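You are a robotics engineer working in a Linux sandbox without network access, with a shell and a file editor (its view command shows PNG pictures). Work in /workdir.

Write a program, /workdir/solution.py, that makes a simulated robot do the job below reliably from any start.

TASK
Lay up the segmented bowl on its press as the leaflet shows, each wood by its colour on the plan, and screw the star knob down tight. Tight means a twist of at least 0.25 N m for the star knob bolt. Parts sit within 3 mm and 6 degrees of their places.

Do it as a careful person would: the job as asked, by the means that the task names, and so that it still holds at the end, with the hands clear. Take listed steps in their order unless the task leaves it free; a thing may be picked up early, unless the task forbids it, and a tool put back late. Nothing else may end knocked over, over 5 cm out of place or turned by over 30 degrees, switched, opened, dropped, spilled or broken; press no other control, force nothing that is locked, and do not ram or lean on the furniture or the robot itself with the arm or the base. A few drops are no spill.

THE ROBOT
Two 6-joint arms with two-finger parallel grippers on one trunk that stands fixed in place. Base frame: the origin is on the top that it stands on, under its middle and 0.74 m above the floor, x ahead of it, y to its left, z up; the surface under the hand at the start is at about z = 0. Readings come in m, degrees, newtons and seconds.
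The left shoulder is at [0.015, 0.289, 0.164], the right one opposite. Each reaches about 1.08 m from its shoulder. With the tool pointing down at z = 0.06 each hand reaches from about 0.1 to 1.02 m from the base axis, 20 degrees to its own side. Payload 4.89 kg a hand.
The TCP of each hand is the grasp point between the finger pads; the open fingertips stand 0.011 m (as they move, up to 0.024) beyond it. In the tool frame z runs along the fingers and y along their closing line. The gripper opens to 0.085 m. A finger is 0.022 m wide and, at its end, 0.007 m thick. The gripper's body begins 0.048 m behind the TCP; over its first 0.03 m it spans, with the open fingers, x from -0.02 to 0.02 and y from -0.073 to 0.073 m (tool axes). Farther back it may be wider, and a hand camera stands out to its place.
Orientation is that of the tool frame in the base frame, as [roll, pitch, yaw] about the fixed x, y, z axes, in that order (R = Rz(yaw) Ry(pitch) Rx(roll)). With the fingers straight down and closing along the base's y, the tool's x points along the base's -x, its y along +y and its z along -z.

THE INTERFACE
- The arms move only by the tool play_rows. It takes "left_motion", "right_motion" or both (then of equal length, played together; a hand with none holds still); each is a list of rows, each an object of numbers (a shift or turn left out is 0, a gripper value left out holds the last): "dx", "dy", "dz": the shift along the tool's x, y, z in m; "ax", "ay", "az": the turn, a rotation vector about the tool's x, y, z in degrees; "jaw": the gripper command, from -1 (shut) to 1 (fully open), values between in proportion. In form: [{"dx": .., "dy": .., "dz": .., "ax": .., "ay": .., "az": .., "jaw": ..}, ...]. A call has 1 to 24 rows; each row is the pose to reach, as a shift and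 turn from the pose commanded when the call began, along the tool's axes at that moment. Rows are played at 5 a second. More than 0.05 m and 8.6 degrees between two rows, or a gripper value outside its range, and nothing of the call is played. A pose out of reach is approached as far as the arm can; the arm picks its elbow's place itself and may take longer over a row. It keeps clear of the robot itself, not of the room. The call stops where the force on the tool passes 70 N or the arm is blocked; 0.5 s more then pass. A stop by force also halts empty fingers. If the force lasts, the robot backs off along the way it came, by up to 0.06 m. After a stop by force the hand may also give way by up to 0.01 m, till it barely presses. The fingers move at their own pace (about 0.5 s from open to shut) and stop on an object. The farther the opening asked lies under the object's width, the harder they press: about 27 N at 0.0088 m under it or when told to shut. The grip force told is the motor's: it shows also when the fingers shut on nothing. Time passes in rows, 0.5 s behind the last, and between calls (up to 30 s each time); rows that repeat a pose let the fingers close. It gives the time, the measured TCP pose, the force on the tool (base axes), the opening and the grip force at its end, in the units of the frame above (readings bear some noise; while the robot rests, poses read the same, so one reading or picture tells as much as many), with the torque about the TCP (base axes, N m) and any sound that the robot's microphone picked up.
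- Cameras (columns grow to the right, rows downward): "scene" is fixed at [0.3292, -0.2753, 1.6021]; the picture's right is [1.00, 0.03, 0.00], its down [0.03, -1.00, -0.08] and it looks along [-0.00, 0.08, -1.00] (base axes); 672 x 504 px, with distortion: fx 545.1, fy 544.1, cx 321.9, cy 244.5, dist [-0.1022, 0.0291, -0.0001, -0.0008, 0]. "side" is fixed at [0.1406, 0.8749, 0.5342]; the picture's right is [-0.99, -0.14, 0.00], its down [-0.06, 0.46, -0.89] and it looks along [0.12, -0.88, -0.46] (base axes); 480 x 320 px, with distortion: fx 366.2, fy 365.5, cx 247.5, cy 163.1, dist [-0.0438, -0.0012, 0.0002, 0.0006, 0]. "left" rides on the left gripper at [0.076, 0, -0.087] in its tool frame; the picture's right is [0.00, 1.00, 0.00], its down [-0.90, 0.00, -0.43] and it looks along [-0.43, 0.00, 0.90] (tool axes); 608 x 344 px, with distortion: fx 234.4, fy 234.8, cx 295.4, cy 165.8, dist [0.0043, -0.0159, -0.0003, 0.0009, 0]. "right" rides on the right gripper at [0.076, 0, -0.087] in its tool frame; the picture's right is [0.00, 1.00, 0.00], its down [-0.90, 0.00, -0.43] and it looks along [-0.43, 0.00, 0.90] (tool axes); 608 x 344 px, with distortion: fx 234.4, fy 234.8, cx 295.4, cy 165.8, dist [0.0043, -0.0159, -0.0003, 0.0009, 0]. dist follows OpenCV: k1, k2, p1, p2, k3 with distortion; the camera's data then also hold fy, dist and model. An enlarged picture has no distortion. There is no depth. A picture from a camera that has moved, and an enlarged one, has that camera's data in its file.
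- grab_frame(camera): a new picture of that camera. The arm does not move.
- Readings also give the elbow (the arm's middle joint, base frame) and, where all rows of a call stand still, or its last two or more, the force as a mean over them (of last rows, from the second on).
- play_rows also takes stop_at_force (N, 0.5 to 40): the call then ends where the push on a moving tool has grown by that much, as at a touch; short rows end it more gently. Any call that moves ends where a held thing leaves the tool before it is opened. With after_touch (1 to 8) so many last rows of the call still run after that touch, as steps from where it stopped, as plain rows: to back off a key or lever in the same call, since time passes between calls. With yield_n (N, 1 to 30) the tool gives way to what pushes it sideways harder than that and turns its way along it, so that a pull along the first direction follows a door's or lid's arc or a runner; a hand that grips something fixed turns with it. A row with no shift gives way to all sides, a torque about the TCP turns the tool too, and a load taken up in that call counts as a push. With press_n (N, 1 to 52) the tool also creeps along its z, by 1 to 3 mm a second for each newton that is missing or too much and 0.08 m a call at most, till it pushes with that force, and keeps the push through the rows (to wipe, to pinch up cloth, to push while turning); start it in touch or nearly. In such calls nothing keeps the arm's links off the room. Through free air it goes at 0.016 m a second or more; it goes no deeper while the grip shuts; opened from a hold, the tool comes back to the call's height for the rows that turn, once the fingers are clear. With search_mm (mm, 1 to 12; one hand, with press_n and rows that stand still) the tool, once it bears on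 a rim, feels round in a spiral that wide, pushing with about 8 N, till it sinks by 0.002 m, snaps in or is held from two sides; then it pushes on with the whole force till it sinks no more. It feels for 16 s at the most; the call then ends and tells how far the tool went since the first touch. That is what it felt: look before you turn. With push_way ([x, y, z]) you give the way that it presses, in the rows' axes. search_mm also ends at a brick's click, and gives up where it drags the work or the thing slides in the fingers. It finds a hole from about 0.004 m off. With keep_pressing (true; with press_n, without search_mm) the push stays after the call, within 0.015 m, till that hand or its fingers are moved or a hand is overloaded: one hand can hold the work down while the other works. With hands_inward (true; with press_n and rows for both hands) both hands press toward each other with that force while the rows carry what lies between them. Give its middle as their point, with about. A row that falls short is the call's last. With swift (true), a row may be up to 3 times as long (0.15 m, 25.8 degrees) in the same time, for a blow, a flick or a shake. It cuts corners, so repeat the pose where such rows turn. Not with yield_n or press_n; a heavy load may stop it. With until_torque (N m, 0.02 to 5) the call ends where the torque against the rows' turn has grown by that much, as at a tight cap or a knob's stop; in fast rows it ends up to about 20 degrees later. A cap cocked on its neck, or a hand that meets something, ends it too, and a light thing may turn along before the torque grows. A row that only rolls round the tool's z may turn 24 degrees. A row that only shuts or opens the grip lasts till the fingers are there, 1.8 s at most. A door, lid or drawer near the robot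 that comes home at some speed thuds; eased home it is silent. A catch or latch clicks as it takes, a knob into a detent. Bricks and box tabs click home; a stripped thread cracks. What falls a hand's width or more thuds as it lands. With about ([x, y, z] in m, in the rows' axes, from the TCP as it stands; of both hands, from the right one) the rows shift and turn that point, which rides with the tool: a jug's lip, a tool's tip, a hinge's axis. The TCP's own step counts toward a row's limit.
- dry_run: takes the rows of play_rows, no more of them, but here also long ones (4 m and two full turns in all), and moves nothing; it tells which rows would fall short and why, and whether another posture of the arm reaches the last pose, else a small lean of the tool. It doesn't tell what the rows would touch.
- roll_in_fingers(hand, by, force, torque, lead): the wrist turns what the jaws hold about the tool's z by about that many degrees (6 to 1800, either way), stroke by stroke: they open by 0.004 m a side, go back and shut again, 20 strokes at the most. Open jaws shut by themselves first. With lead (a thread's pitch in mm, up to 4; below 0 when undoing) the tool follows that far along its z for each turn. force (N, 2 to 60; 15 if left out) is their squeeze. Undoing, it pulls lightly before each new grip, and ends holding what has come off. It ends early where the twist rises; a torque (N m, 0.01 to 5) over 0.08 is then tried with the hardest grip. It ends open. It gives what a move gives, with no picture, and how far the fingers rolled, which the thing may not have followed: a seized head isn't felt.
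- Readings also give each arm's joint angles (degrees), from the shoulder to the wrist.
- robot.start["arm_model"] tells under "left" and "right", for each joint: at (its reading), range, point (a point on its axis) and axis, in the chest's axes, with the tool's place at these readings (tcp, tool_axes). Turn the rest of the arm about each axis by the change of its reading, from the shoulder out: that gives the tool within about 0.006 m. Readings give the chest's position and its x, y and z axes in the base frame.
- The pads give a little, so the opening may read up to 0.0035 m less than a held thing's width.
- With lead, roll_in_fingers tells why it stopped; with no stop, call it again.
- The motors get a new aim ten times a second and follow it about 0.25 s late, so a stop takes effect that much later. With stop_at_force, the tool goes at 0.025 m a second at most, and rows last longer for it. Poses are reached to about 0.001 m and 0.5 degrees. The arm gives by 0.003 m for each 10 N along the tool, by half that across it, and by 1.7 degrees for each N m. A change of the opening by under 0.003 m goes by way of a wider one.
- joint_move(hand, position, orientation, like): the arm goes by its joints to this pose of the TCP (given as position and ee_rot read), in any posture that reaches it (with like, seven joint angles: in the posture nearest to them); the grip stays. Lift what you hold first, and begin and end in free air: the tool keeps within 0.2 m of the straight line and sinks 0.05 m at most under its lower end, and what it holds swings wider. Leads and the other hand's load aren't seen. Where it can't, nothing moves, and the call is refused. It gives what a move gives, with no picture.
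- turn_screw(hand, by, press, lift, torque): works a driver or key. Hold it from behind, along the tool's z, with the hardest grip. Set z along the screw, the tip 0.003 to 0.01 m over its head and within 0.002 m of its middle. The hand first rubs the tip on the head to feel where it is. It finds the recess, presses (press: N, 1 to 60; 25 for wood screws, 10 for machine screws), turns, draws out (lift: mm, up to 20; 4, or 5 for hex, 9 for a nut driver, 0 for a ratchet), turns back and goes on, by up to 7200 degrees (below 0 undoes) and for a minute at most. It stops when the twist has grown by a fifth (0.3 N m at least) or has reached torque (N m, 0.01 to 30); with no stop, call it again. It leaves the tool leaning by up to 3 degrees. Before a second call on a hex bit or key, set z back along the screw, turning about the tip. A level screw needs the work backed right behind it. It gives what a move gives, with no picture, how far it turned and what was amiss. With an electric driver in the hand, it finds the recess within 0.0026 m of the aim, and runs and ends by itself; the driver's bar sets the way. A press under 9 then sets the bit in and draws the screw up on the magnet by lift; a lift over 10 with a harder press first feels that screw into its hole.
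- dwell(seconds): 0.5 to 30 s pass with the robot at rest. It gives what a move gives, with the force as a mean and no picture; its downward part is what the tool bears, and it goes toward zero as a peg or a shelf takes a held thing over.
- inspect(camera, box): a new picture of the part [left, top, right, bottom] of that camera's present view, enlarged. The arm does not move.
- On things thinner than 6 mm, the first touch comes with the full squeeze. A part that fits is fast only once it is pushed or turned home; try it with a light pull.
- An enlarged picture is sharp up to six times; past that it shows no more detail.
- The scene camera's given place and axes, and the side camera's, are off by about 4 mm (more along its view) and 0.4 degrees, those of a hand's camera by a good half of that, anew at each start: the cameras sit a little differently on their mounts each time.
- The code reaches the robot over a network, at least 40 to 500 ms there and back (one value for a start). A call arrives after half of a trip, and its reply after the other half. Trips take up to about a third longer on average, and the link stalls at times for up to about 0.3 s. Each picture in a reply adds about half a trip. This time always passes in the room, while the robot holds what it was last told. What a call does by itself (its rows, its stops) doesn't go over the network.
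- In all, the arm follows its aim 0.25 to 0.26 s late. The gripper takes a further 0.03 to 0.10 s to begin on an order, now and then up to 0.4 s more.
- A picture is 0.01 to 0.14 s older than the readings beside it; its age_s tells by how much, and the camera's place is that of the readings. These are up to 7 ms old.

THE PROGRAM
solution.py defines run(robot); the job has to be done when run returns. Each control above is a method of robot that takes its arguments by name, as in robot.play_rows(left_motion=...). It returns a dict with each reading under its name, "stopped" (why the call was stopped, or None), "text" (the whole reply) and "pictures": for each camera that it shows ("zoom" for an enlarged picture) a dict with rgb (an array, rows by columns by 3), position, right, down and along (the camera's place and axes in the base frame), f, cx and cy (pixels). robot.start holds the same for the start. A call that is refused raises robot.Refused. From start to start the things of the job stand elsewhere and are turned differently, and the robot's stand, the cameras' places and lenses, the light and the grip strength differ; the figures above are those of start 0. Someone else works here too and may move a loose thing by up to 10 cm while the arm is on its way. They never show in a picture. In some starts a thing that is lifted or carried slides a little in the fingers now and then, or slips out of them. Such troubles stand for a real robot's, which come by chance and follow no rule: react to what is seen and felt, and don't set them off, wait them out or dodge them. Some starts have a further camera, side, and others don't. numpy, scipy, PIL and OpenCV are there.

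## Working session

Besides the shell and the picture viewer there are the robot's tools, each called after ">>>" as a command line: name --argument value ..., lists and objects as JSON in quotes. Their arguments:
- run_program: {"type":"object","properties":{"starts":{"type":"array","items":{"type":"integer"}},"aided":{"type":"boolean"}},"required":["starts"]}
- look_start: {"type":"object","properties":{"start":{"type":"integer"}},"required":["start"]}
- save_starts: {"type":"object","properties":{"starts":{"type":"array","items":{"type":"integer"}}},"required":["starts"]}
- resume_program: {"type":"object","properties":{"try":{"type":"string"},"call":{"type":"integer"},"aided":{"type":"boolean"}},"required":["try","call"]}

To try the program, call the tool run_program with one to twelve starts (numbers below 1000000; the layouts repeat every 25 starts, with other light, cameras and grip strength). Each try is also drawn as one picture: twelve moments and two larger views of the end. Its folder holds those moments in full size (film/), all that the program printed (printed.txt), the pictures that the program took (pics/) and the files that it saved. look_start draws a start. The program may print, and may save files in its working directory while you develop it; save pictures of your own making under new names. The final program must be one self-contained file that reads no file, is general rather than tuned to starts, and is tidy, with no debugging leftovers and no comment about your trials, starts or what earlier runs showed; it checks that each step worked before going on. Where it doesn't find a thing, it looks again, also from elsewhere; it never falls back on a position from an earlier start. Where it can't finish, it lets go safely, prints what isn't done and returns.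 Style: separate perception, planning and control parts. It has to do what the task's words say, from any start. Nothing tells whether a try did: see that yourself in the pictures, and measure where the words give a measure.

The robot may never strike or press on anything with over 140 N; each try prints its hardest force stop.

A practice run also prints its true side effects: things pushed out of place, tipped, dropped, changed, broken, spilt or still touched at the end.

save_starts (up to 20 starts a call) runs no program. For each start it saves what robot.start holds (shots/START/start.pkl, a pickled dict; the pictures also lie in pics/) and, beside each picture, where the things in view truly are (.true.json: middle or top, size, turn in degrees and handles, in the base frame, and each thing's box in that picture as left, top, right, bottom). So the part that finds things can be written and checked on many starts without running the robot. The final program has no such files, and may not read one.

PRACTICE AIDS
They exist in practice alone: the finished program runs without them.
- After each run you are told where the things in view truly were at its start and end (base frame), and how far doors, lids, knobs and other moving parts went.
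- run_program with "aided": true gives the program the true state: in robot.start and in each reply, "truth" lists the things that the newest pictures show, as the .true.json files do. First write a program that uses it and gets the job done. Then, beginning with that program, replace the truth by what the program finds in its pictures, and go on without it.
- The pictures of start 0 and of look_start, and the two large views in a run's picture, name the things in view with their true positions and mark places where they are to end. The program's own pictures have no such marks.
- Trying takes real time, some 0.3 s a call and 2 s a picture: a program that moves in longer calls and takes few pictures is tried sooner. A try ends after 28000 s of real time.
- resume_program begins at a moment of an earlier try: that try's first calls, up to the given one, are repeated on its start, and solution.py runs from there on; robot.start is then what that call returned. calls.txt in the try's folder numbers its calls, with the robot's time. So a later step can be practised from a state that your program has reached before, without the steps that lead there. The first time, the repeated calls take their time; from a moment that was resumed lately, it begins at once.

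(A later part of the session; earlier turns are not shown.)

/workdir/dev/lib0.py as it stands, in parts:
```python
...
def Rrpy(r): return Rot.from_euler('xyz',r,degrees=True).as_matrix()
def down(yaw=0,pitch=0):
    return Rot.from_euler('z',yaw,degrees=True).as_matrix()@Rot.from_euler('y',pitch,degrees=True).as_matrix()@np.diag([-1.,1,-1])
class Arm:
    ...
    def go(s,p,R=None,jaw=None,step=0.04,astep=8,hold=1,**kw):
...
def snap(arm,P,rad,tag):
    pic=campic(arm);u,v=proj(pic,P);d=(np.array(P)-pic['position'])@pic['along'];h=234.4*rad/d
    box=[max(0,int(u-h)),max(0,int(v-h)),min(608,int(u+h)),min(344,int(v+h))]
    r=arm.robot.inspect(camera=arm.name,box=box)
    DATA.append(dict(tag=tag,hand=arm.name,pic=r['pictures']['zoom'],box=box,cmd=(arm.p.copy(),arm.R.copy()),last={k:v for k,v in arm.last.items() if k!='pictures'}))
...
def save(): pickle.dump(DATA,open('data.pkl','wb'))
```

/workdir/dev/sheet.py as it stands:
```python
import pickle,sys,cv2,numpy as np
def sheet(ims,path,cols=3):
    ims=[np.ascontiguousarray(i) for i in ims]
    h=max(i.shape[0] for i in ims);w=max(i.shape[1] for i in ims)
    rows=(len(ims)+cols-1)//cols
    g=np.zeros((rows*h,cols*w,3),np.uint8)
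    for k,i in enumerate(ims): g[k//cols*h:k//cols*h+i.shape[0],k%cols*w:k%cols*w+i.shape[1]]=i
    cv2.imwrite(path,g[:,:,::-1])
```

View /workdir/dev/a.png

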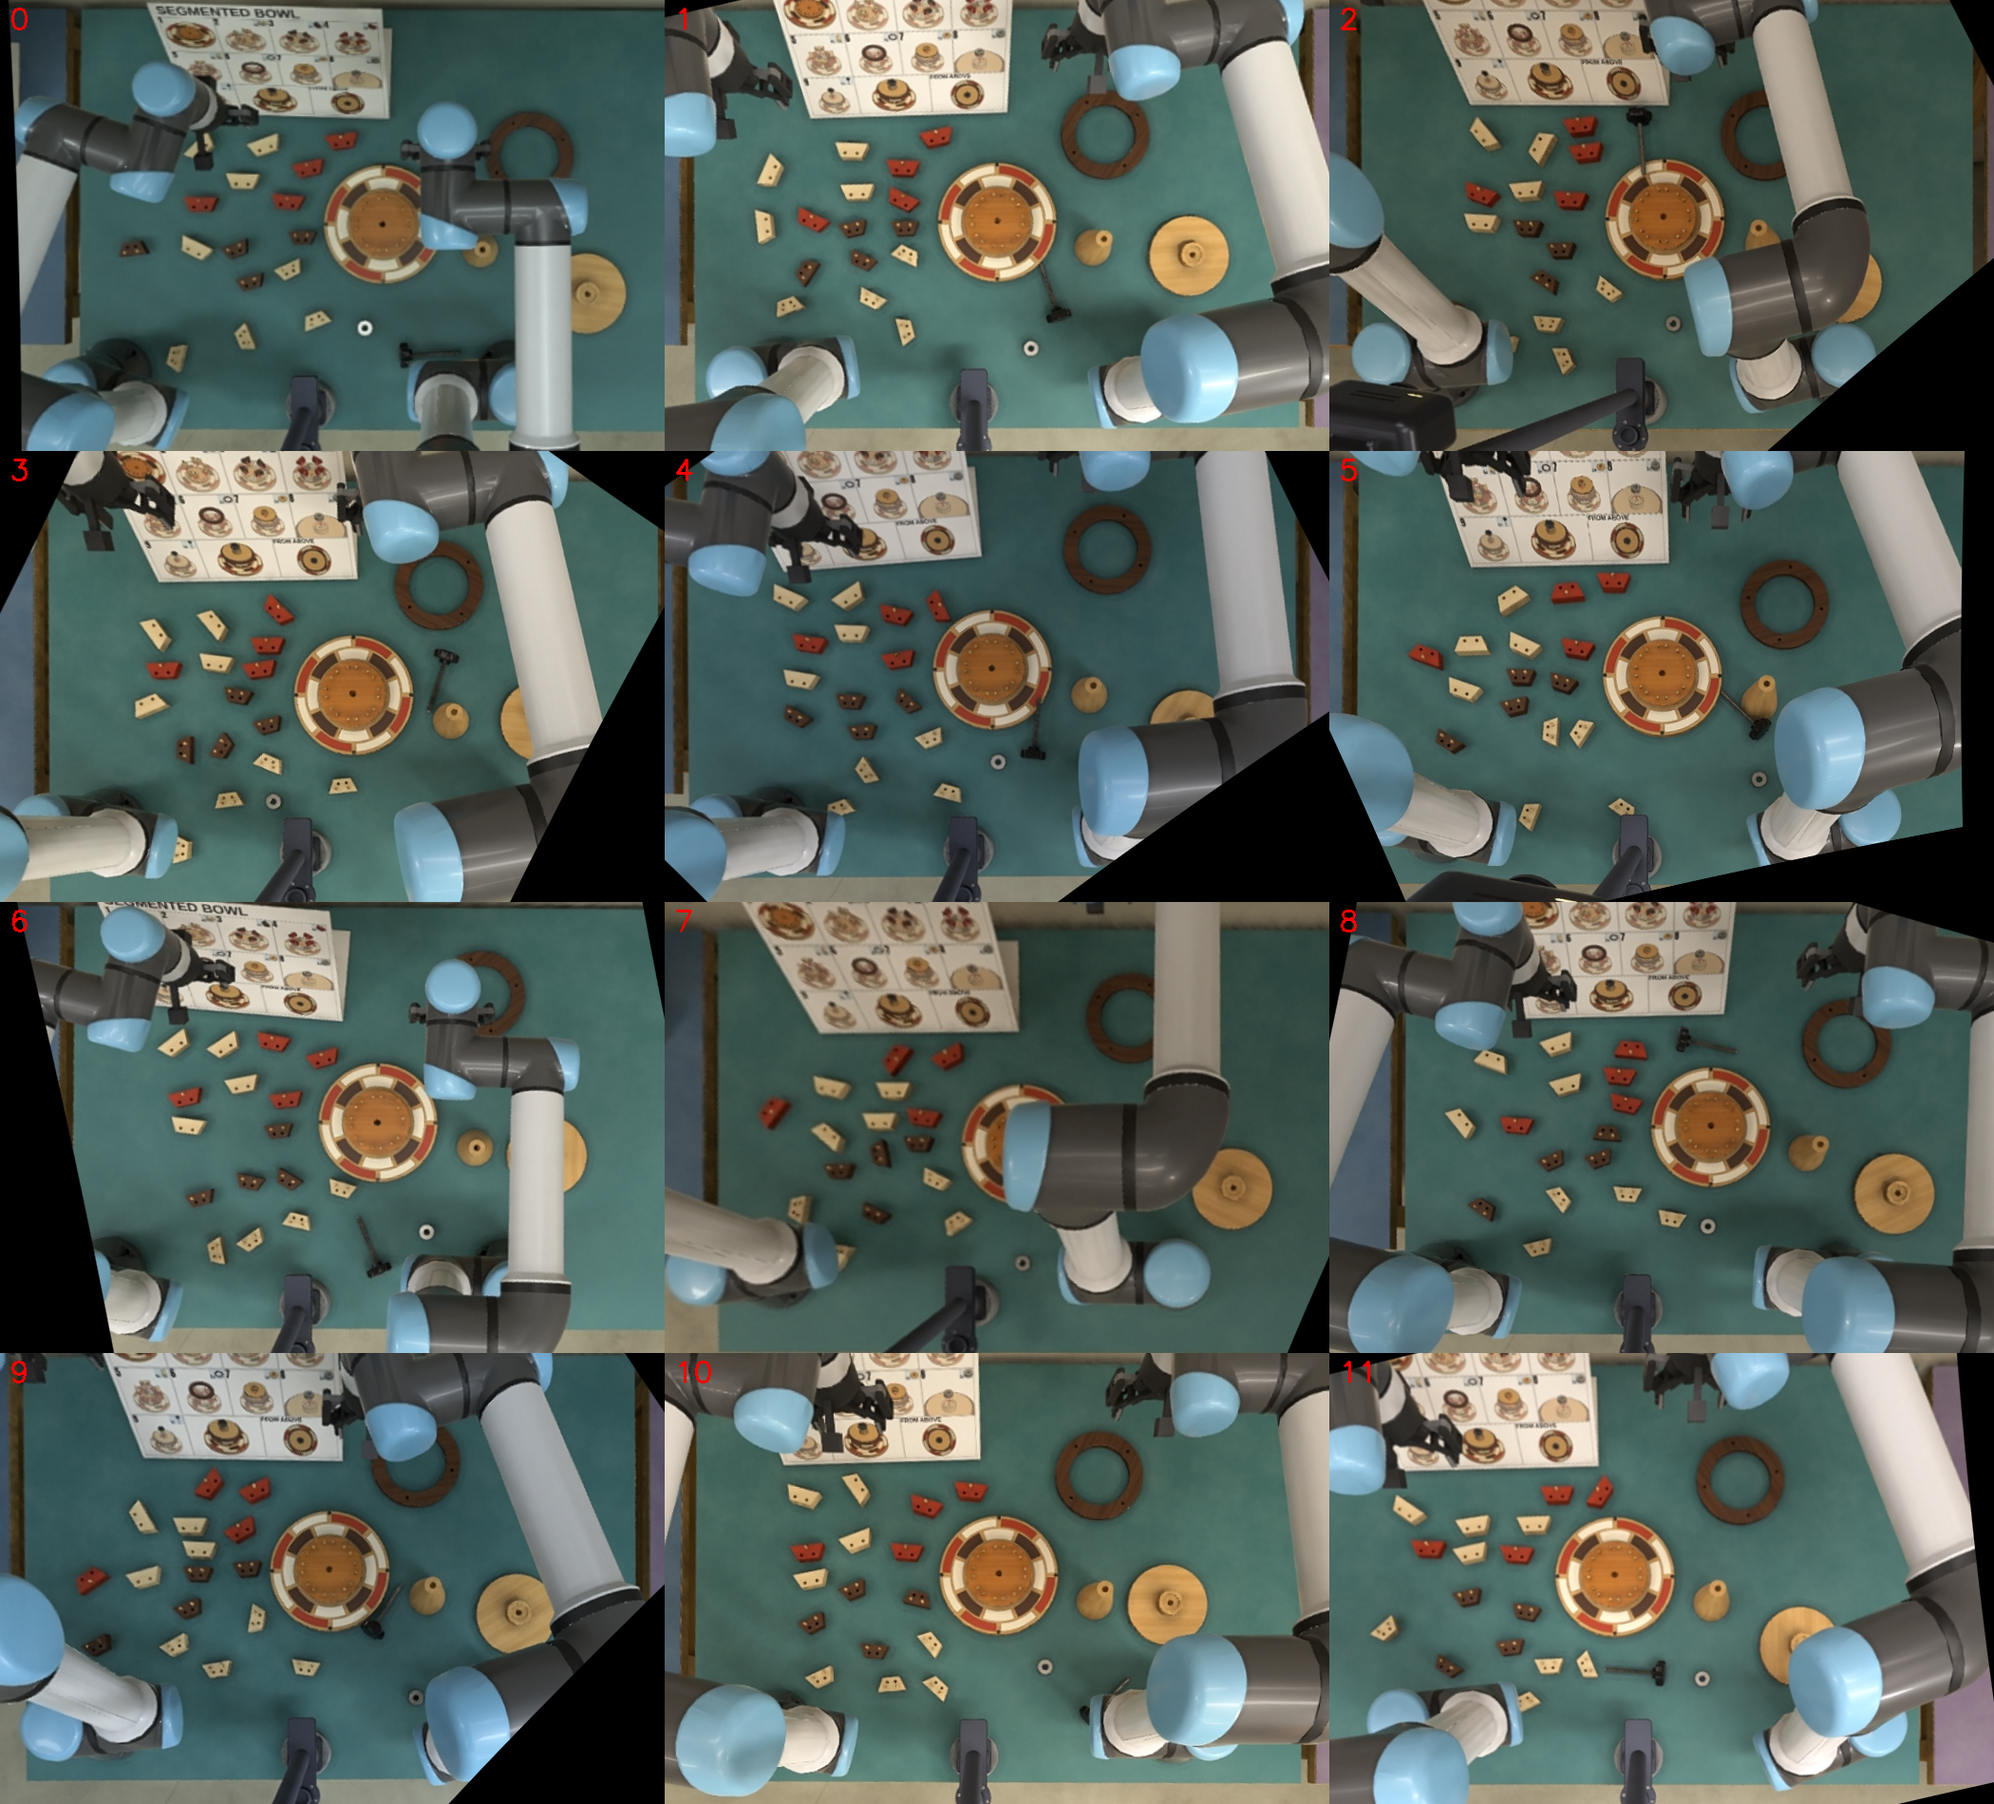

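View /workdir/dev/b.png

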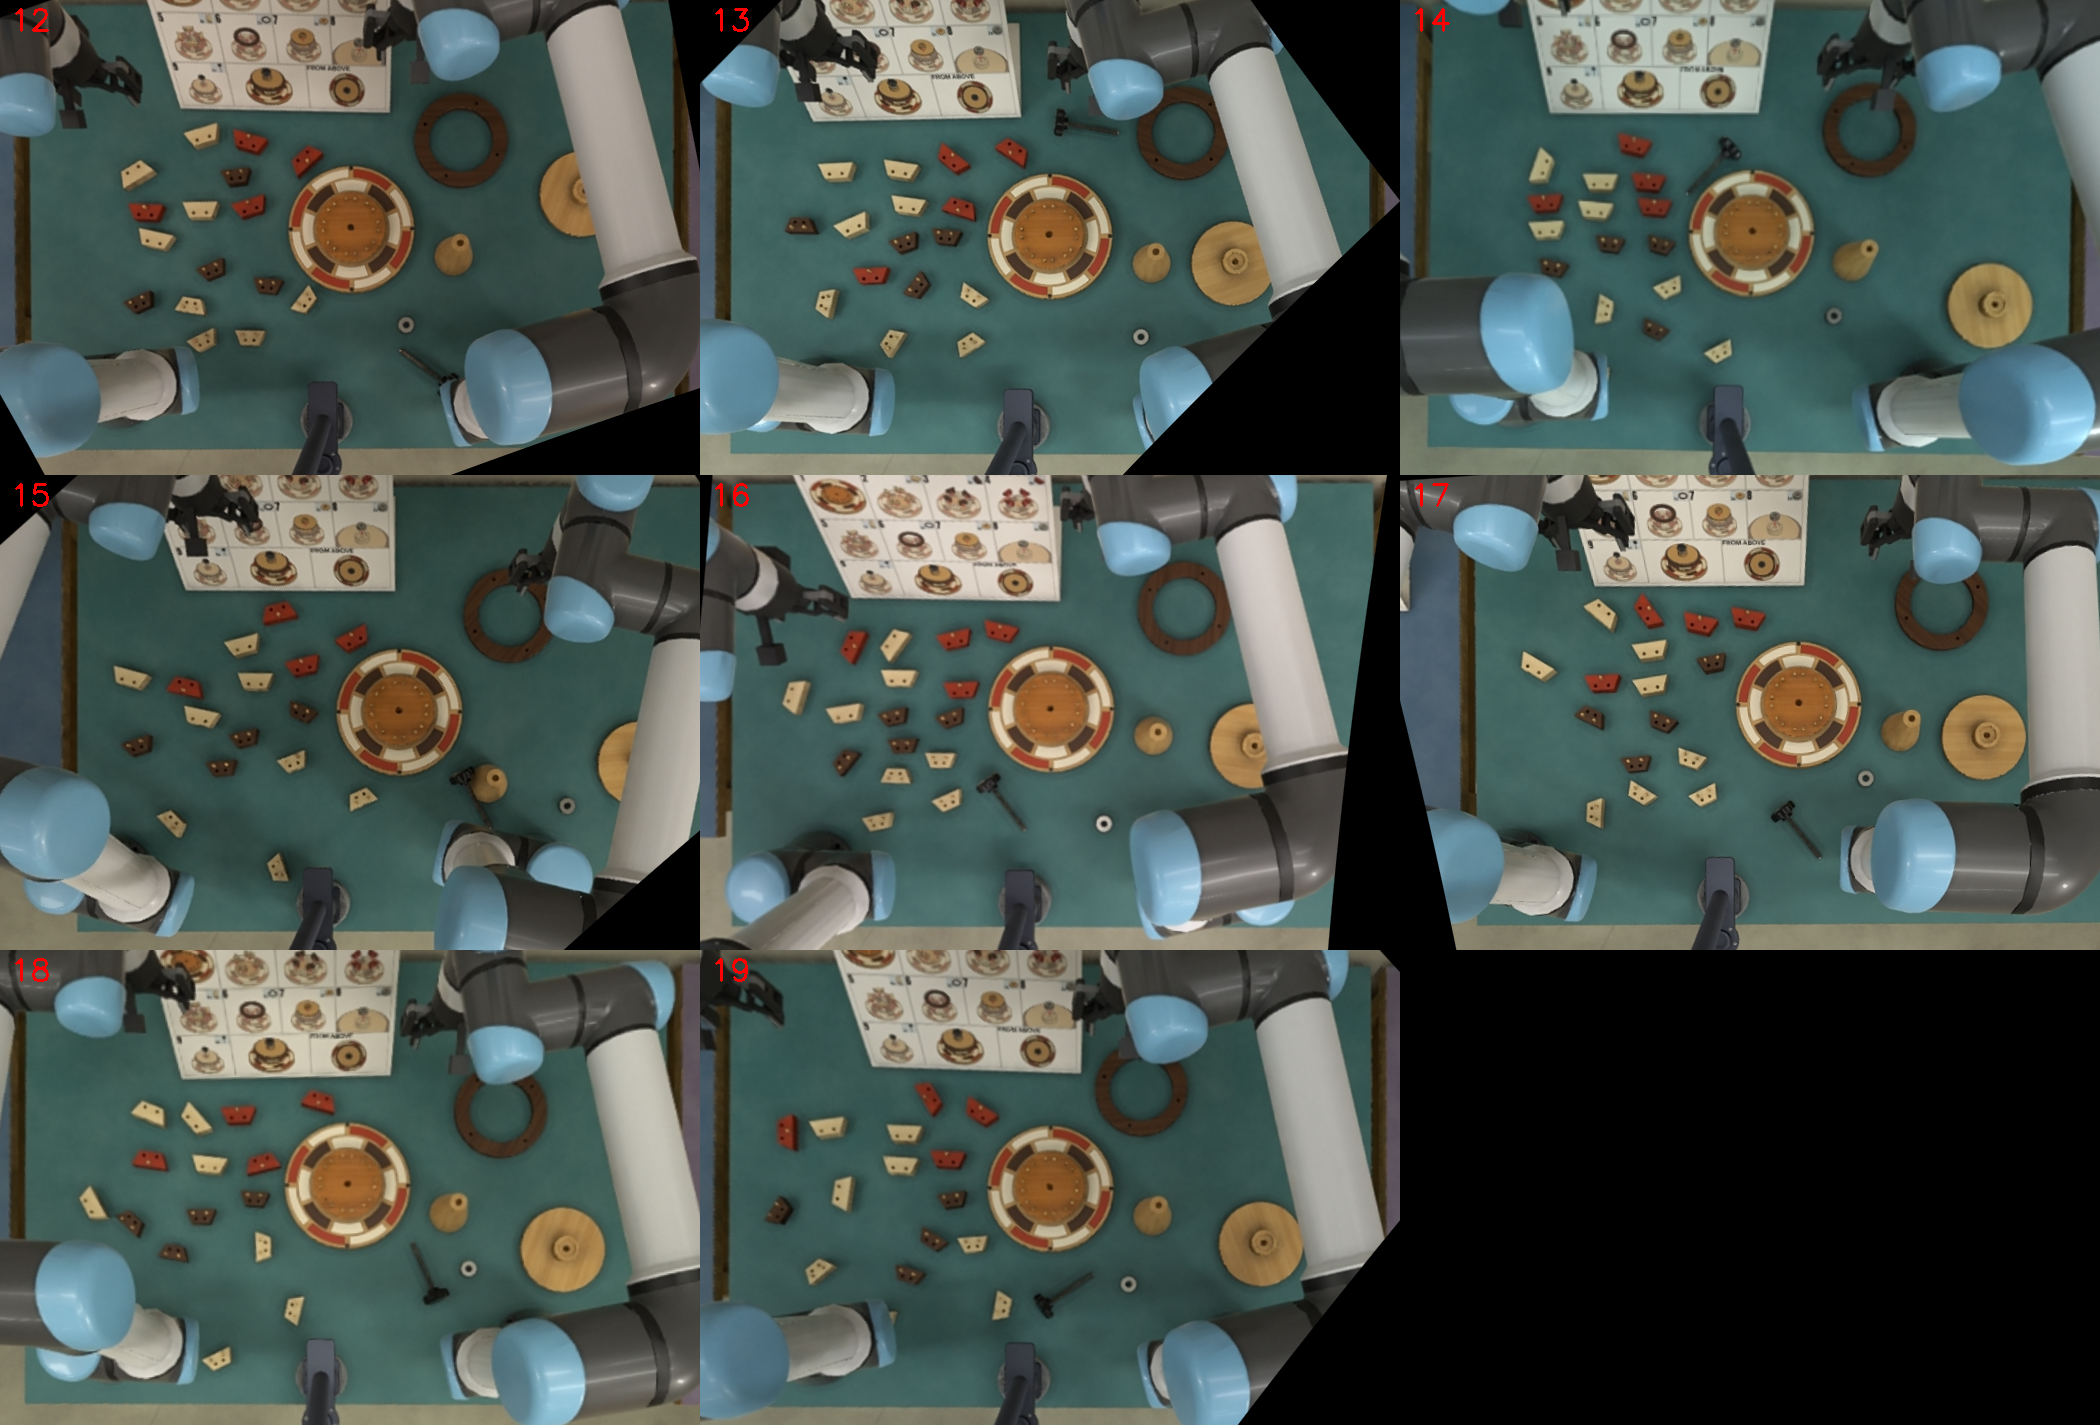

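```bash
cd /workdir/dev; python3 - <<'E'
from geo import *
ims=[]
for i in range(12):
    s=pickle.load(open(f'../shots/{i}/start.pkl','rb'));p=s['pictures']['side'];ims.append(p['rgb']);print(i,p['position']*1000,p['along'],p['f'])
sheet(ims,'c.png',4)
for i in range(0,20,4):
    s=pickle.load(open(f'../shots/{i}/start.pkl','rb'));print(s['arm_model']['left']['point'][0],s['arm_model']['right']['point'][0],s['arm_model']['left']['range'])
E
```

```text
0 [140.6 874.9 534.2] [ 0.12 -0.88 -0.46] 366.2
1 [ 329.7 -907.7  727. ] [ 0.09  0.73 -0.67] 346.2
2 [ 116.6 -828.5  844.7] [ 0.13  0.63 -0.76] 401.5
3 [ 222.9 -833.4  861.3] [ 0.17  0.57 -0.8 ] 378.7
4 [ 651.9 1193.3 1351.9] [-0.19 -0.64 -0.74] 421.0
5 [  73.4 -946.3  674.7] [ 0.2   0.78 -0.59] 324.6
6 [220.2 775.4 693. ] [ 0.06 -0.77 -0.64] 361.9
7 [ 635.4  -54.8 1198.3] [-0.35  0.02 -0.94] 348.2
8 [179.1 773.8 710.6] [ 0.21 -0.7  -0.69] 415.3
9 [-160.2 1073.6 1453. ] [ 0.25 -0.57 -0.78] 421.0
10 [ 265.7 1221.5 1417.5] [ 0.   -0.65 -0.76] 421.0
11 [ 719.1 1207.   916.3] [-0.28 -0.73 -0.63] 421.0
[0.06, 0.42, 0.0] [0.06, -0.42, 0.0] [[-170.0, 170.0], [-95.0, 112.0], [0.0, 0.0], [2.0, 164.0], [-66.0, 273.0], [-170.0, 170.0], [-175.0, 175.0]]
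[0.06, 0.42, 0.0] [0.06, -0.42, 0.0] [[-170.0, 170.0], [-95.0, 112.0], [0.0, 0.0], [2.0, 164.0], [-66.0, 273.0], [-170.0, 170.0], [-175.0, 175.0]]
[0.06, 0.42, 0.0] [0.06, -0.42, 0.0] [[-170.0, 170.0], [-95.0, 112.0], [0.0, 0.0], [2.0, 164.0], [-66.0, 273.0], [-170.0, 170.0], [-175.0, 175.0]]
[0.06, 0.42, 0.0] [0.06, -0.42, 0.0] [[-170.0, 170.0], [-95.0, 112.0], [0.0, 0.0], [2.0, 164.0], [-66.0, 273.0], [-170.0, 170.0], [-175.0, 175.0]]
[0.06, 0.42, 0.0] [0.06, -0.42, 0.0] [[-170.0, 170.0], [-95.0, 112.0], [0.0, 0.0], [2.0, 164.0], [-66.0, 273.0], [-170.0, 170.0], [-175.0, 175.0]]
```

View /workdir/dev/c.png

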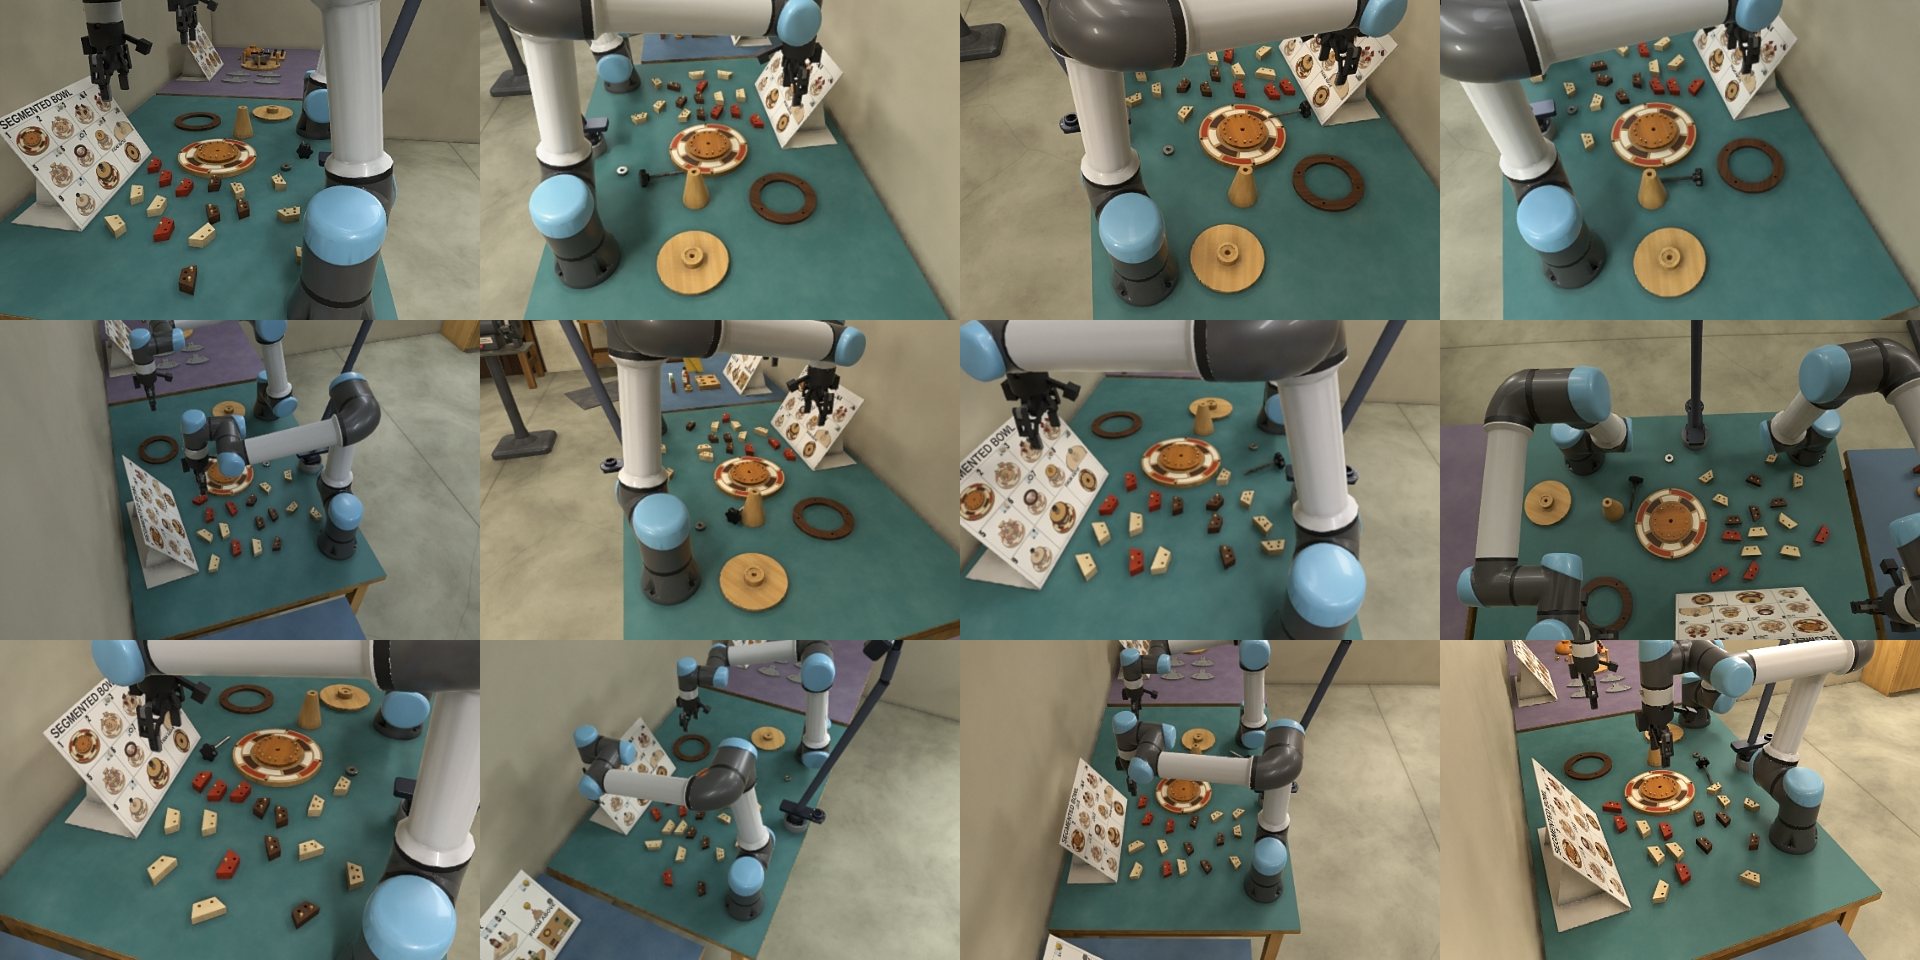

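```bash
cd /workdir; cat dev/lib0.py > solution.py; cat >> solution.py <<'E'
np.set_printoptions(suppress=True,precision=2,linewidth=170)
def err(A,p,R):
    r=A.last;return np.r_[(np.array(r[A.name+'_position'])-p)*1000,Rot.from_matrix(Rrpy(r[A.name+'_ee_rot'])@R.T).as_rotvec(degrees=True)]
def jaw(g): return g/0.085*2-1
def servo(A,p,R,n=4):
    for i in range(n):
        e=err(A,p,R);print(' servo',e,A.last[A.name+'_wrist_force'])
        A.go(A.p-e[:3]/1000,Rot.from_rotvec(-e[3:],degrees=True).as_matrix()@A.R,hold=1)
    print(' servo',err(A,p,R))
def run(robot):
    L=Arm(robot,'left');R=Arm(robot,'right')
    R.go([0.45,-0.42,0.3],down(0,0))
    p=np.array([0.3,0.0,0.15]);Q=down(0)
    L.go(p,Q,hold=0);print(err(L,p,Q))
    for i in range(4):
        L.last=robot.dwell(seconds=0.5);print('dwell',err(L,p,Q))
    for ax in range(3):
        for k in (1,2,3,4,5,4,3,2,1,0):
            d=np.zeros(3);d[ax]=k*0.0003;L.go(p+d,Q,hold=0);print(ax,k*.3,err(L,p,Q))
    servo(L,p,Q)
    # fingertips
    for g in (0.085,0.06,0.045,0.028,0.0):
        L.go([0.22,0.03,0.04],down(0),jaw=jaw(g),hold=3)
        r=L.go([0.22,0.03,0.0],down(0),step=0.002,stop_at_force=3);print(g,r['left_position'],r['left_wrist_force'],r['left_finger_gap'],r['stopped'])
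    print(r['text'])
    L.go([0.22,0.03,0.1],down(0),jaw=jaw(0.045))
    S=np.array([0.31154,0.14273,0.0]);Q=down(64.16)
    L.go(S+[0,0,0.1],Q);snap(L,S+[0,0,.02],.04,'pre');L.go(S+[0,0,0.029],Q);servo(L,S+[0,0,0.029],Q,2)
    r=L.go(L.p,jaw=-1,hold=2);print(r['text']);snap(L,S+[0,0,.02],.04,'held');e0=err(L,S+[0,0,0.029],Q);print(e0)
    r=L.go(S+[0,0,0.1],Q);print(r['text']);snap(L,L.p+[0,0,-.009],.04,'held');robot.grab_frame(camera='left')
    T=np.array([0.3802,-0.04867+0.058,0.03+0.029]);Q=down(0.23)
    L.go(T+[0,0,0.04],Q);L.go(T+[0,0,0.012],Q);servo(L,T+[0,0,0.012],Q);snap(L,L.p+[0,0,-.009],.04,'held');robot.grab_frame(camera='left')
    for k in range(7):
        r=L.go(L.p+[0,0,-0.002],hold=1);print(err(L,T,Q),r['left_wrist_force'],r['left_torque'])
    snap(L,L.p+[0,0,-.009],.04,'held')
    r=L.go(L.p,jaw=jaw(0.04),hold=2);print(r['text'])
    L.go(T+[0,0,0.06],Q);snap(L,T+[0,0,-.009],.04,'put')
    save()
E
```

```text
(no output)
```

>>> run_program --starts '[1]'

```text
start 1: the program ran to its end; ended at 105 s after 80 calls; force stops 0; side effects: none; picture: runs/006_start1/film.png
truly, at the start (base frame, m): short cream segment middle [0.151, 0.143, 0.016], turned 15.0 degrees; short brown segment middle [0.298, 0.236, 0.016], turned -114.0 degrees; short cream segment middle [0.204, 0.392, 0.016], turned 110.0 degrees; short brown segment middle [0.366, 0.254, 0.016], turned -77.0 degrees; short cream segment middle [0.217, 0.217, 0.016], turned -117.0 degrees; short brown segment middle [0.367, 0.145, 0.016], turned -89.0 degrees; short cream segment middle [0.311, 0.141, 0.016], turned 64.0 degrees; short brown segment middle [0.277, 0.355, 0.016], turned 147.0 degrees; long red segment middle [0.426, 0.151, 0.016],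 turned -116.0 degrees; long cream segment middle [0.531, 0.257, 0.011], turned -92.0 degrees; long red segment middle [0.384, 0.343, 0.016], turned -115.0 degrees; long cream segment middle [0.373, 0.442, 0.011], turned 6.0 degrees; long red segment middle [0.559, 0.077, 0.016], turned -77.0 degrees; long cream segment middle [0.444, 0.245, 0.011], turned -88.0 degrees; long red segment middle [0.495, 0.149, 0.016], turned -92.0 degrees; long cream segment middle [0.488, 0.428, 0.011], turned -24.0 degrees
truly, at the end (base frame, m): short cream segment middle [0.151, 0.143, 0.016], turned 15.0 degrees; short brown segment middle [0.298, 0.236, 0.016], turned -114.0 degrees; short cream segment middle [0.204, 0.392, 0.016], turned 110.0 degrees; short brown segment middle [0.366, 0.254, 0.016], turned -77.0 degrees; short cream segment middle [0.217, 0.217, 0.016], turned -117.0 degrees; short brown segment middle [0.367, 0.145, 0.016], turned -89.0 degrees; short cream segment middle [0.38, 0.008, 0.048], turned 0.0 degrees; short brown segment middle [0.277, 0.355, 0.016], turned 147.0 degrees; long red segment middle [0.426, 0.151, 0.016], turned -116.0 degrees; long cream segment middle [0.531, 0.257, 0.011], turned -92.0 degrees; long red segment middle [0.384, 0.343, 0.016], turned -115.0 degrees; long cream segment middle [0.373, 0.442, 0.011], turned 6.0 degrees; long red segment middle [0.559, 0.077, 0.016], turned -77.0 degrees; long cream segment middle [0.444, 0.245, 0.011], turned -88.0 degrees; long red segment middle [0.495, 0.149, 0.016], turned -92.0 degrees; long cream segment middle [0.488, 0.428, 0.011], turned -24.0 degrees
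0.0], [0.0, 0.0, 1.0]]
[ 0.96 -0.73 -0.3  -0.22 -0.   -0.06]
time_s: 81.8
left_position: [0.3102, 0.1427, 0.0986]
left_ee_rot: [-179.9, 0.1, -115.9]
left_wrist_force: [-0.2, -0.6, -0.2]
left_torque: [-0.02, -0.01, 0.0]
left_finger_gap: 0.0277
left_gripper_force: 38.7
left_joint angles: [27.0, -7.8, 0.0, 136.4, 128.7, 90.1, 91.1]
left_elbow: [0.0058, 0.4389, 0.5822]
right_position: [0.4499, -0.4178, 0.2995]
right_ee_rot: [180.0, 0.0, -180.0]
right_wrist_force: [0.2, 0.9, 0.2]
right_torque: [0.01, -0.01, -0.01]
right_finger_gap: 0.0851
right_gripper_force: 0.1
right_joint angles: [-19.8, -17.1, 0.0, 111.3, 94.2, 90.0, -19.8]
right_elbow: [-0.0555, -0.3701, 0.5709]
left joints allow a turn about the tool's z of: [260.0, -80.0]
chest position: [0.0001, 0.0, 0.1639]
chest axes: [[1.0, 0.0, 0.0], [0.0, 1.0, 0.0], [0.0, 0.0, 1.0]]
 servo [ 1.5  -1.03  1.2   0.   -0.1   0.07] [0.5, 0.8, 0.4]
 servo [ 0.2   0.67 -1.    0.   -0.1   0.07] [0.4, 0.3, 0.0]
 servo [-1.1   0.47 -0.2   0.   -0.1   0.07] [0.3, 0.1, -0.3]
 servo [-0.7  -0.43  0.8   0.   -0.1   0.07] [-0.1, -0.4, -0.7]
 servo [-0.2   0.27  0.    0.   -0.1  -0.43]
[-0.1   0.17  9.5  -0.1  -0.1  -0.43] [0.2, -0.5, 0.0] [-0.01, -0.02, 0.01]
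[ 0.3  -0.63  8.5  -0.1  -0.1  -0.43] [0.0, -0.9, 1.4] [-0.05, 0.02, 0.02]
[ 0.7  -0.93  6.3  -0.3  -0.1  -0.43] [1.3, -4.1, 0.6] [-0.14, 0.0, 0.04]
[ 0.5  -0.83  4.1  -0.5  -0.2  -0.33] [1.9, -6.5, 1.1] [-0.19, -0.04, 0.06]
[ 0.5  -0.73  2.4  -0.3  -0.1  -0.43] [2.0, -3.6, 0.4] [-0.1, 0.0, 0.0]
[ 0.7  -0.93  1.6  -0.2  -0.   -0.43] [0.5, -2.9, 4.7] [-0.05, 0.07, 0.06]
[ 0.6  -0.93  1.5  -0.2  -0.1  -0.43] [3.3, -1.2, 8.2] [-0.01, 0.11, 0.01]
time_s: 103.4
left_position: [0.3808, 0.0083, 0.0606]
left_ee_rot: [180.0, 0.1, 179.8]
left_wrist_force: [0.5, 0.2, 0.7]
left_mean force: [0.19, -0.02, 0.21]
left_torque: [0.01, 0.02, -0.03]
left_finger_gap: 0.0403
left_gripper_force: 0.1
left_joint angles: [37.2, 16.3, 0.0, 117.1, 133.5, 90.0, 37.0]
left_elbow: [0.1533, 0.3424, 0.5719]
right_position: [0.4499, -0.4179, 0.2995]
right_ee_rot: [180.0, 0.0, -180.0]
right_wrist_force: [-0.5, -0.7, 0.7]
right_mean force: [-0.12, 0.08, -0.1]
right_torque: [-0.02, -0.02, 0.02]
right_finger_gap: 0.0851
right_gripper_force: 0.0
right_joint angles: [-19.8, -17.1, 0.0, 111.3, 94.2, 90.0, -19.8]
right_elbow: [-0.0555, -0.3701, 0.5709]
left joints allow a turn about the tool's z of: [210.0, -130.0]
chest position: [0.0001, 0.0, 0.1639]
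chest axes: [[1.0, 0.0, 0.0], [0.0, 1.0, 0.0], [0.0, 0.0, 1.0]]
```

```bash
cd /workdir; grep -v '^right_\|^chest\|^left_el\|^left_joint\|^left joints' runs/006_start1/printed.txt | head -90; cd dev; python3 - <<'E'
from geo import *
import glob
D=pickle.load(open('../runs/006_start1/data.pkl','rb'))
sheet([d['pic']['rgb'] for d in D]+[cv2.imread(f)[:,:,::-1] for f in sorted(glob.glob('../runs/006_start1/pics/*left.png'))[1:]],'a.png')
E
```

```text
[ 0.4  0.2  1.7  0.3 -0.1  0. ]
dwell [0.5 0.3 1.5 0.  0.  0. ]
dwell [0.5 0.3 1.5 0.  0.  0. ]
dwell [0.5 0.3 1.5 0.  0.  0. ]
dwell [0.5 0.3 1.5 0.  0.  0. ]
0 0.3 [0.5 0.3 1.5 0.  0.  0. ]
0 0.6 [ 0.9 -0.6  1.6  0.   0.   0. ]
0 0.8999999999999999 [ 0.9 -0.6  1.7  0.   0.   0. ]
0 1.2 [ 0.9 -0.8  0.2  0.   0.   0. ]
0 1.5 [ 0.8 -0.8  0.3  0.   0.   0. ]
0 1.2 [ 0.9 -0.8  0.3  0.   0.   0. ]
0 0.8999999999999999 [ 0.5  0.3 -0.5  0.   0.   0. ]
0 0.6 [ 0.5  0.3 -0.5  0.   0.   0. ]
0 0.3 [ 0.5  0.3 -0.5  0.   0.   0. ]
0 0.0 [-0.5  0.1 -0.5  0.   0.   0. ]
1 0.3 [ 0.2  1.4 -0.7  0.   0.   0. ]
1 0.6 [ 0.1  2.2 -0.7  0.   0.   0. ]
1 0.8999999999999999 [ 0.1  2.2 -0.8  0.   0.   0. ]
1 1.2 [ 0.1  2.2 -0.8  0.   0.   0. ]
1 1.5 [ 0.1  2.2 -0.8  0.   0.   0. ]
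1 1.2 [ 0.1  2.2 -0.8  0.   0.   0. ]
1 0.8999999999999999 [0.2 1.  0.5 0.  0.  0. ]
1 0.6 [-0.9  0.9  0.4  0.   0.   0. ]
1 0.3 [-0.8  1.   0.3  0.   0.   0. ]
1 0.0 [-0.9  0.9  0.4  0.   0.   0. ]
2 0.3 [-0.9  0.9  0.3  0.   0.   0. ]
2 0.6 [-1.2 -0.1  0.   0.   0.   0. ]
2 0.8999999999999999 [-1.   0.2  0.1  0.   0.   0. ]
2 1.2 [-0.2  0.5  0.2  0.   0.   0. ]
2 1.5 [-0.4  0.5  1.4  0.   0.   0. ]
2 1.2 [-0.4  0.5  1.3  0.   0.   0. ]
2 0.8999999999999999 [-0.1  0.2  0.   0.   0.   0. ]
2 0.6 [-0.1  0.2  0.1  0.   0.   0. ]
2 0.3 [-0.1  0.2  0.1  0.   0.   0. ]
2 0.0 [-0.1  0.2  0.1  0.   0.   0. ]
 servo [-0.1  0.2  0.1  0.   0.   0. ] [0.6, -0.1, -0.2]
 servo [-0.1 -0.6  0.   0.   0.   0. ] [0.9, -0.2, 0.2]
 servo [-0.1  0.4  0.1  0.   0.   0. ] [-0.7, 0.0, 0.2]
 servo [-0.2  0.5  1.   0.   0.   0. ] [0.8, 0.4, 0.2]
 servo [-0.1 -0.4 -0.9  0.   0.   0. ]
STOP stopped in row 17 (left hand): the force on the tool changed by as much as was asked; the commanded pose now lies on the row's line, as far along as the tool got
0.085 [0.2202, 0.0295, 0.0106] [-0.7, 0.2, 1.1] 0.0852 stopped in row 17 (left hand): the force on the tool changed by as much as was asked; the commanded pose now lies on the row's line, as far along as the tool got
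STOP stopped in row 13 (left hand): the force on the tool changed by as much as was asked; the commanded pose now lies on the row's line, as far along as the tool got
0.06 [0.2199, 0.0303, 0.019] [0.4, -0.7, 0.4] 0.0596 stopped in row 13 (left hand): the force on the tool changed by as much as was asked; the commanded pose now lies on the row's line, as far along as the tool got
STOP stopped in row 12 (left hand): the force on the tool changed by as much as was asked; the commanded pose now lies on the row's line, as far along as the tool got
0.045 [0.2201, 0.0294, 0.0219] [0.0, 0.2, 0.7] 0.0446 stopped in row 12 (left hand): the force on the tool changed by as much as was asked; the commanded pose now lies on the row's line, as far along as the tool got
STOP stopped in row 10 (left hand): the force on the tool changed by as much as was asked; the commanded pose now lies on the row's line, as far along as the tool got
0.028 [0.2191, 0.0305, 0.0237] [0.9, 0.1, 0.1] 0.0279 stopped in row 10 (left hand): the force on the tool changed by as much as was asked; the commanded pose now lies on the row's line, as far along as the tool got
STOP stopped in row 10 (left hand): the force on the tool changed by as much as was asked; the commanded pose now lies on the row's line, as far along as the tool got
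0.0 [0.2202, 0.0306, 0.024] [-1.1, 0.1, 0.5] 0.0 stopped in row 10 (left hand): the force on the tool changed by as much as was asked; the commanded pose now lies on the row's line, as far along as the tool got
time_s: 70.0
left_position: [0.2202, 0.0306, 0.024]
left_ee_rot: [180.0, -0.1, -180.0]
left_wrist_force: [-1.1, 0.1, 0.5]
left_torque: [0.01, 0.05, -0.01]
left_finger_gap: 0.0
left_gripper_force: 31.2
stopped in row 10 (left hand): the force on the tool changed by as much as was asked; the commanded pose now lies on the row's line, as far along as the tool got
 servo [-0.94  1.07  2.3  -0.08 -0.4  -0.06] [0.3, -0.2, -0.2]
 servo [ 0.56 -0.83 -1.    0.22  0.23 -0.06] [-0.1, -0.1, 0.9]
 servo [ 0.96 -0.73 -0.1  -0.22 -0.   -0.06]
time_s: 80.0
left_position: [0.3125, 0.142, 0.0287]
left_ee_rot: [-179.9, -0.2, -115.9]
left_wrist_force: [-0.4, 0.2, -0.1]
left_mean force: [0.06, 0.09, 0.16]
left_torque: [0.0, 0.0, -0.02]
left_finger_gap: 0.0277
left_gripper_force: 38.8
[ 0.96 -0.73 -0.3  -0.22 -0.   -0.06]
time_s: 81.8
left_position: [0.3102, 0.1427, 0.0986]
left_ee_rot: [-179.9, 0.1, -115.9]
left_wrist_force: [-0.2, -0.6, -0.2]
left_torque: [-0.02, -0.01, 0.0]
left_finger_gap: 0.0277
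left_gripper_force: 38.7
 servo [ 1.5  -1.03  1.2   0.   -0.1   0.07] [0.5, 0.8, 0.4]
 servo [ 0.2   0.67 -1.    0.   -0.1   0.07] [0.4, 0.3, 0.0]
 servo [-1.1   0.47 -0.2   0.   -0.1   0.07] [0.3, 0.1, -0.3]
 servo [-0.7  -0.43  0.8   0.   -0.1   0.07] [-0.1, -0.4, -0.7]
 servo [-0.2   0.27  0.    0.   -0.1  -0.43]
[-0.1   0.17  9.5  -0.1  -0.1  -0.43] [0.2, -0.5, 0.0] [-0.01, -0.02, 0.01]
[ 0.3  -0.63  8.5  -0.1  -0.1  -0.43] [0.0, -0.9, 1.4] [-0.05, 0.02, 0.02]
[ 0.7  -0.93  6.3  -0.3  -0.1  -0.43] [1.3, -4.1, 0.6] [-0.14, 0.0, 0.04]
[ 0.5  -0.83  4.1  -0.5  -0.2  -0.33] [1.9, -6.5, 1.1] [-0.19, -0.04, 0.06]
[ 0.5  -0.73  2.4  -0.3  -0.1  -0.43] [2.0, -3.6, 0.4] [-0.1, 0.0, 0.0]
[ 0.7  -0.93  1.6  -0.2  -0.   -0.43] [0.5, -2.9, 4.7] [-0.05, 0.07, 0.06]
[ 0.6  -0.93  1.5  -0.2  -0.1  -0.43] [3.3, -1.2, 8.2] [-0.01, 0.11, 0.01]
time_s: 103.4
```

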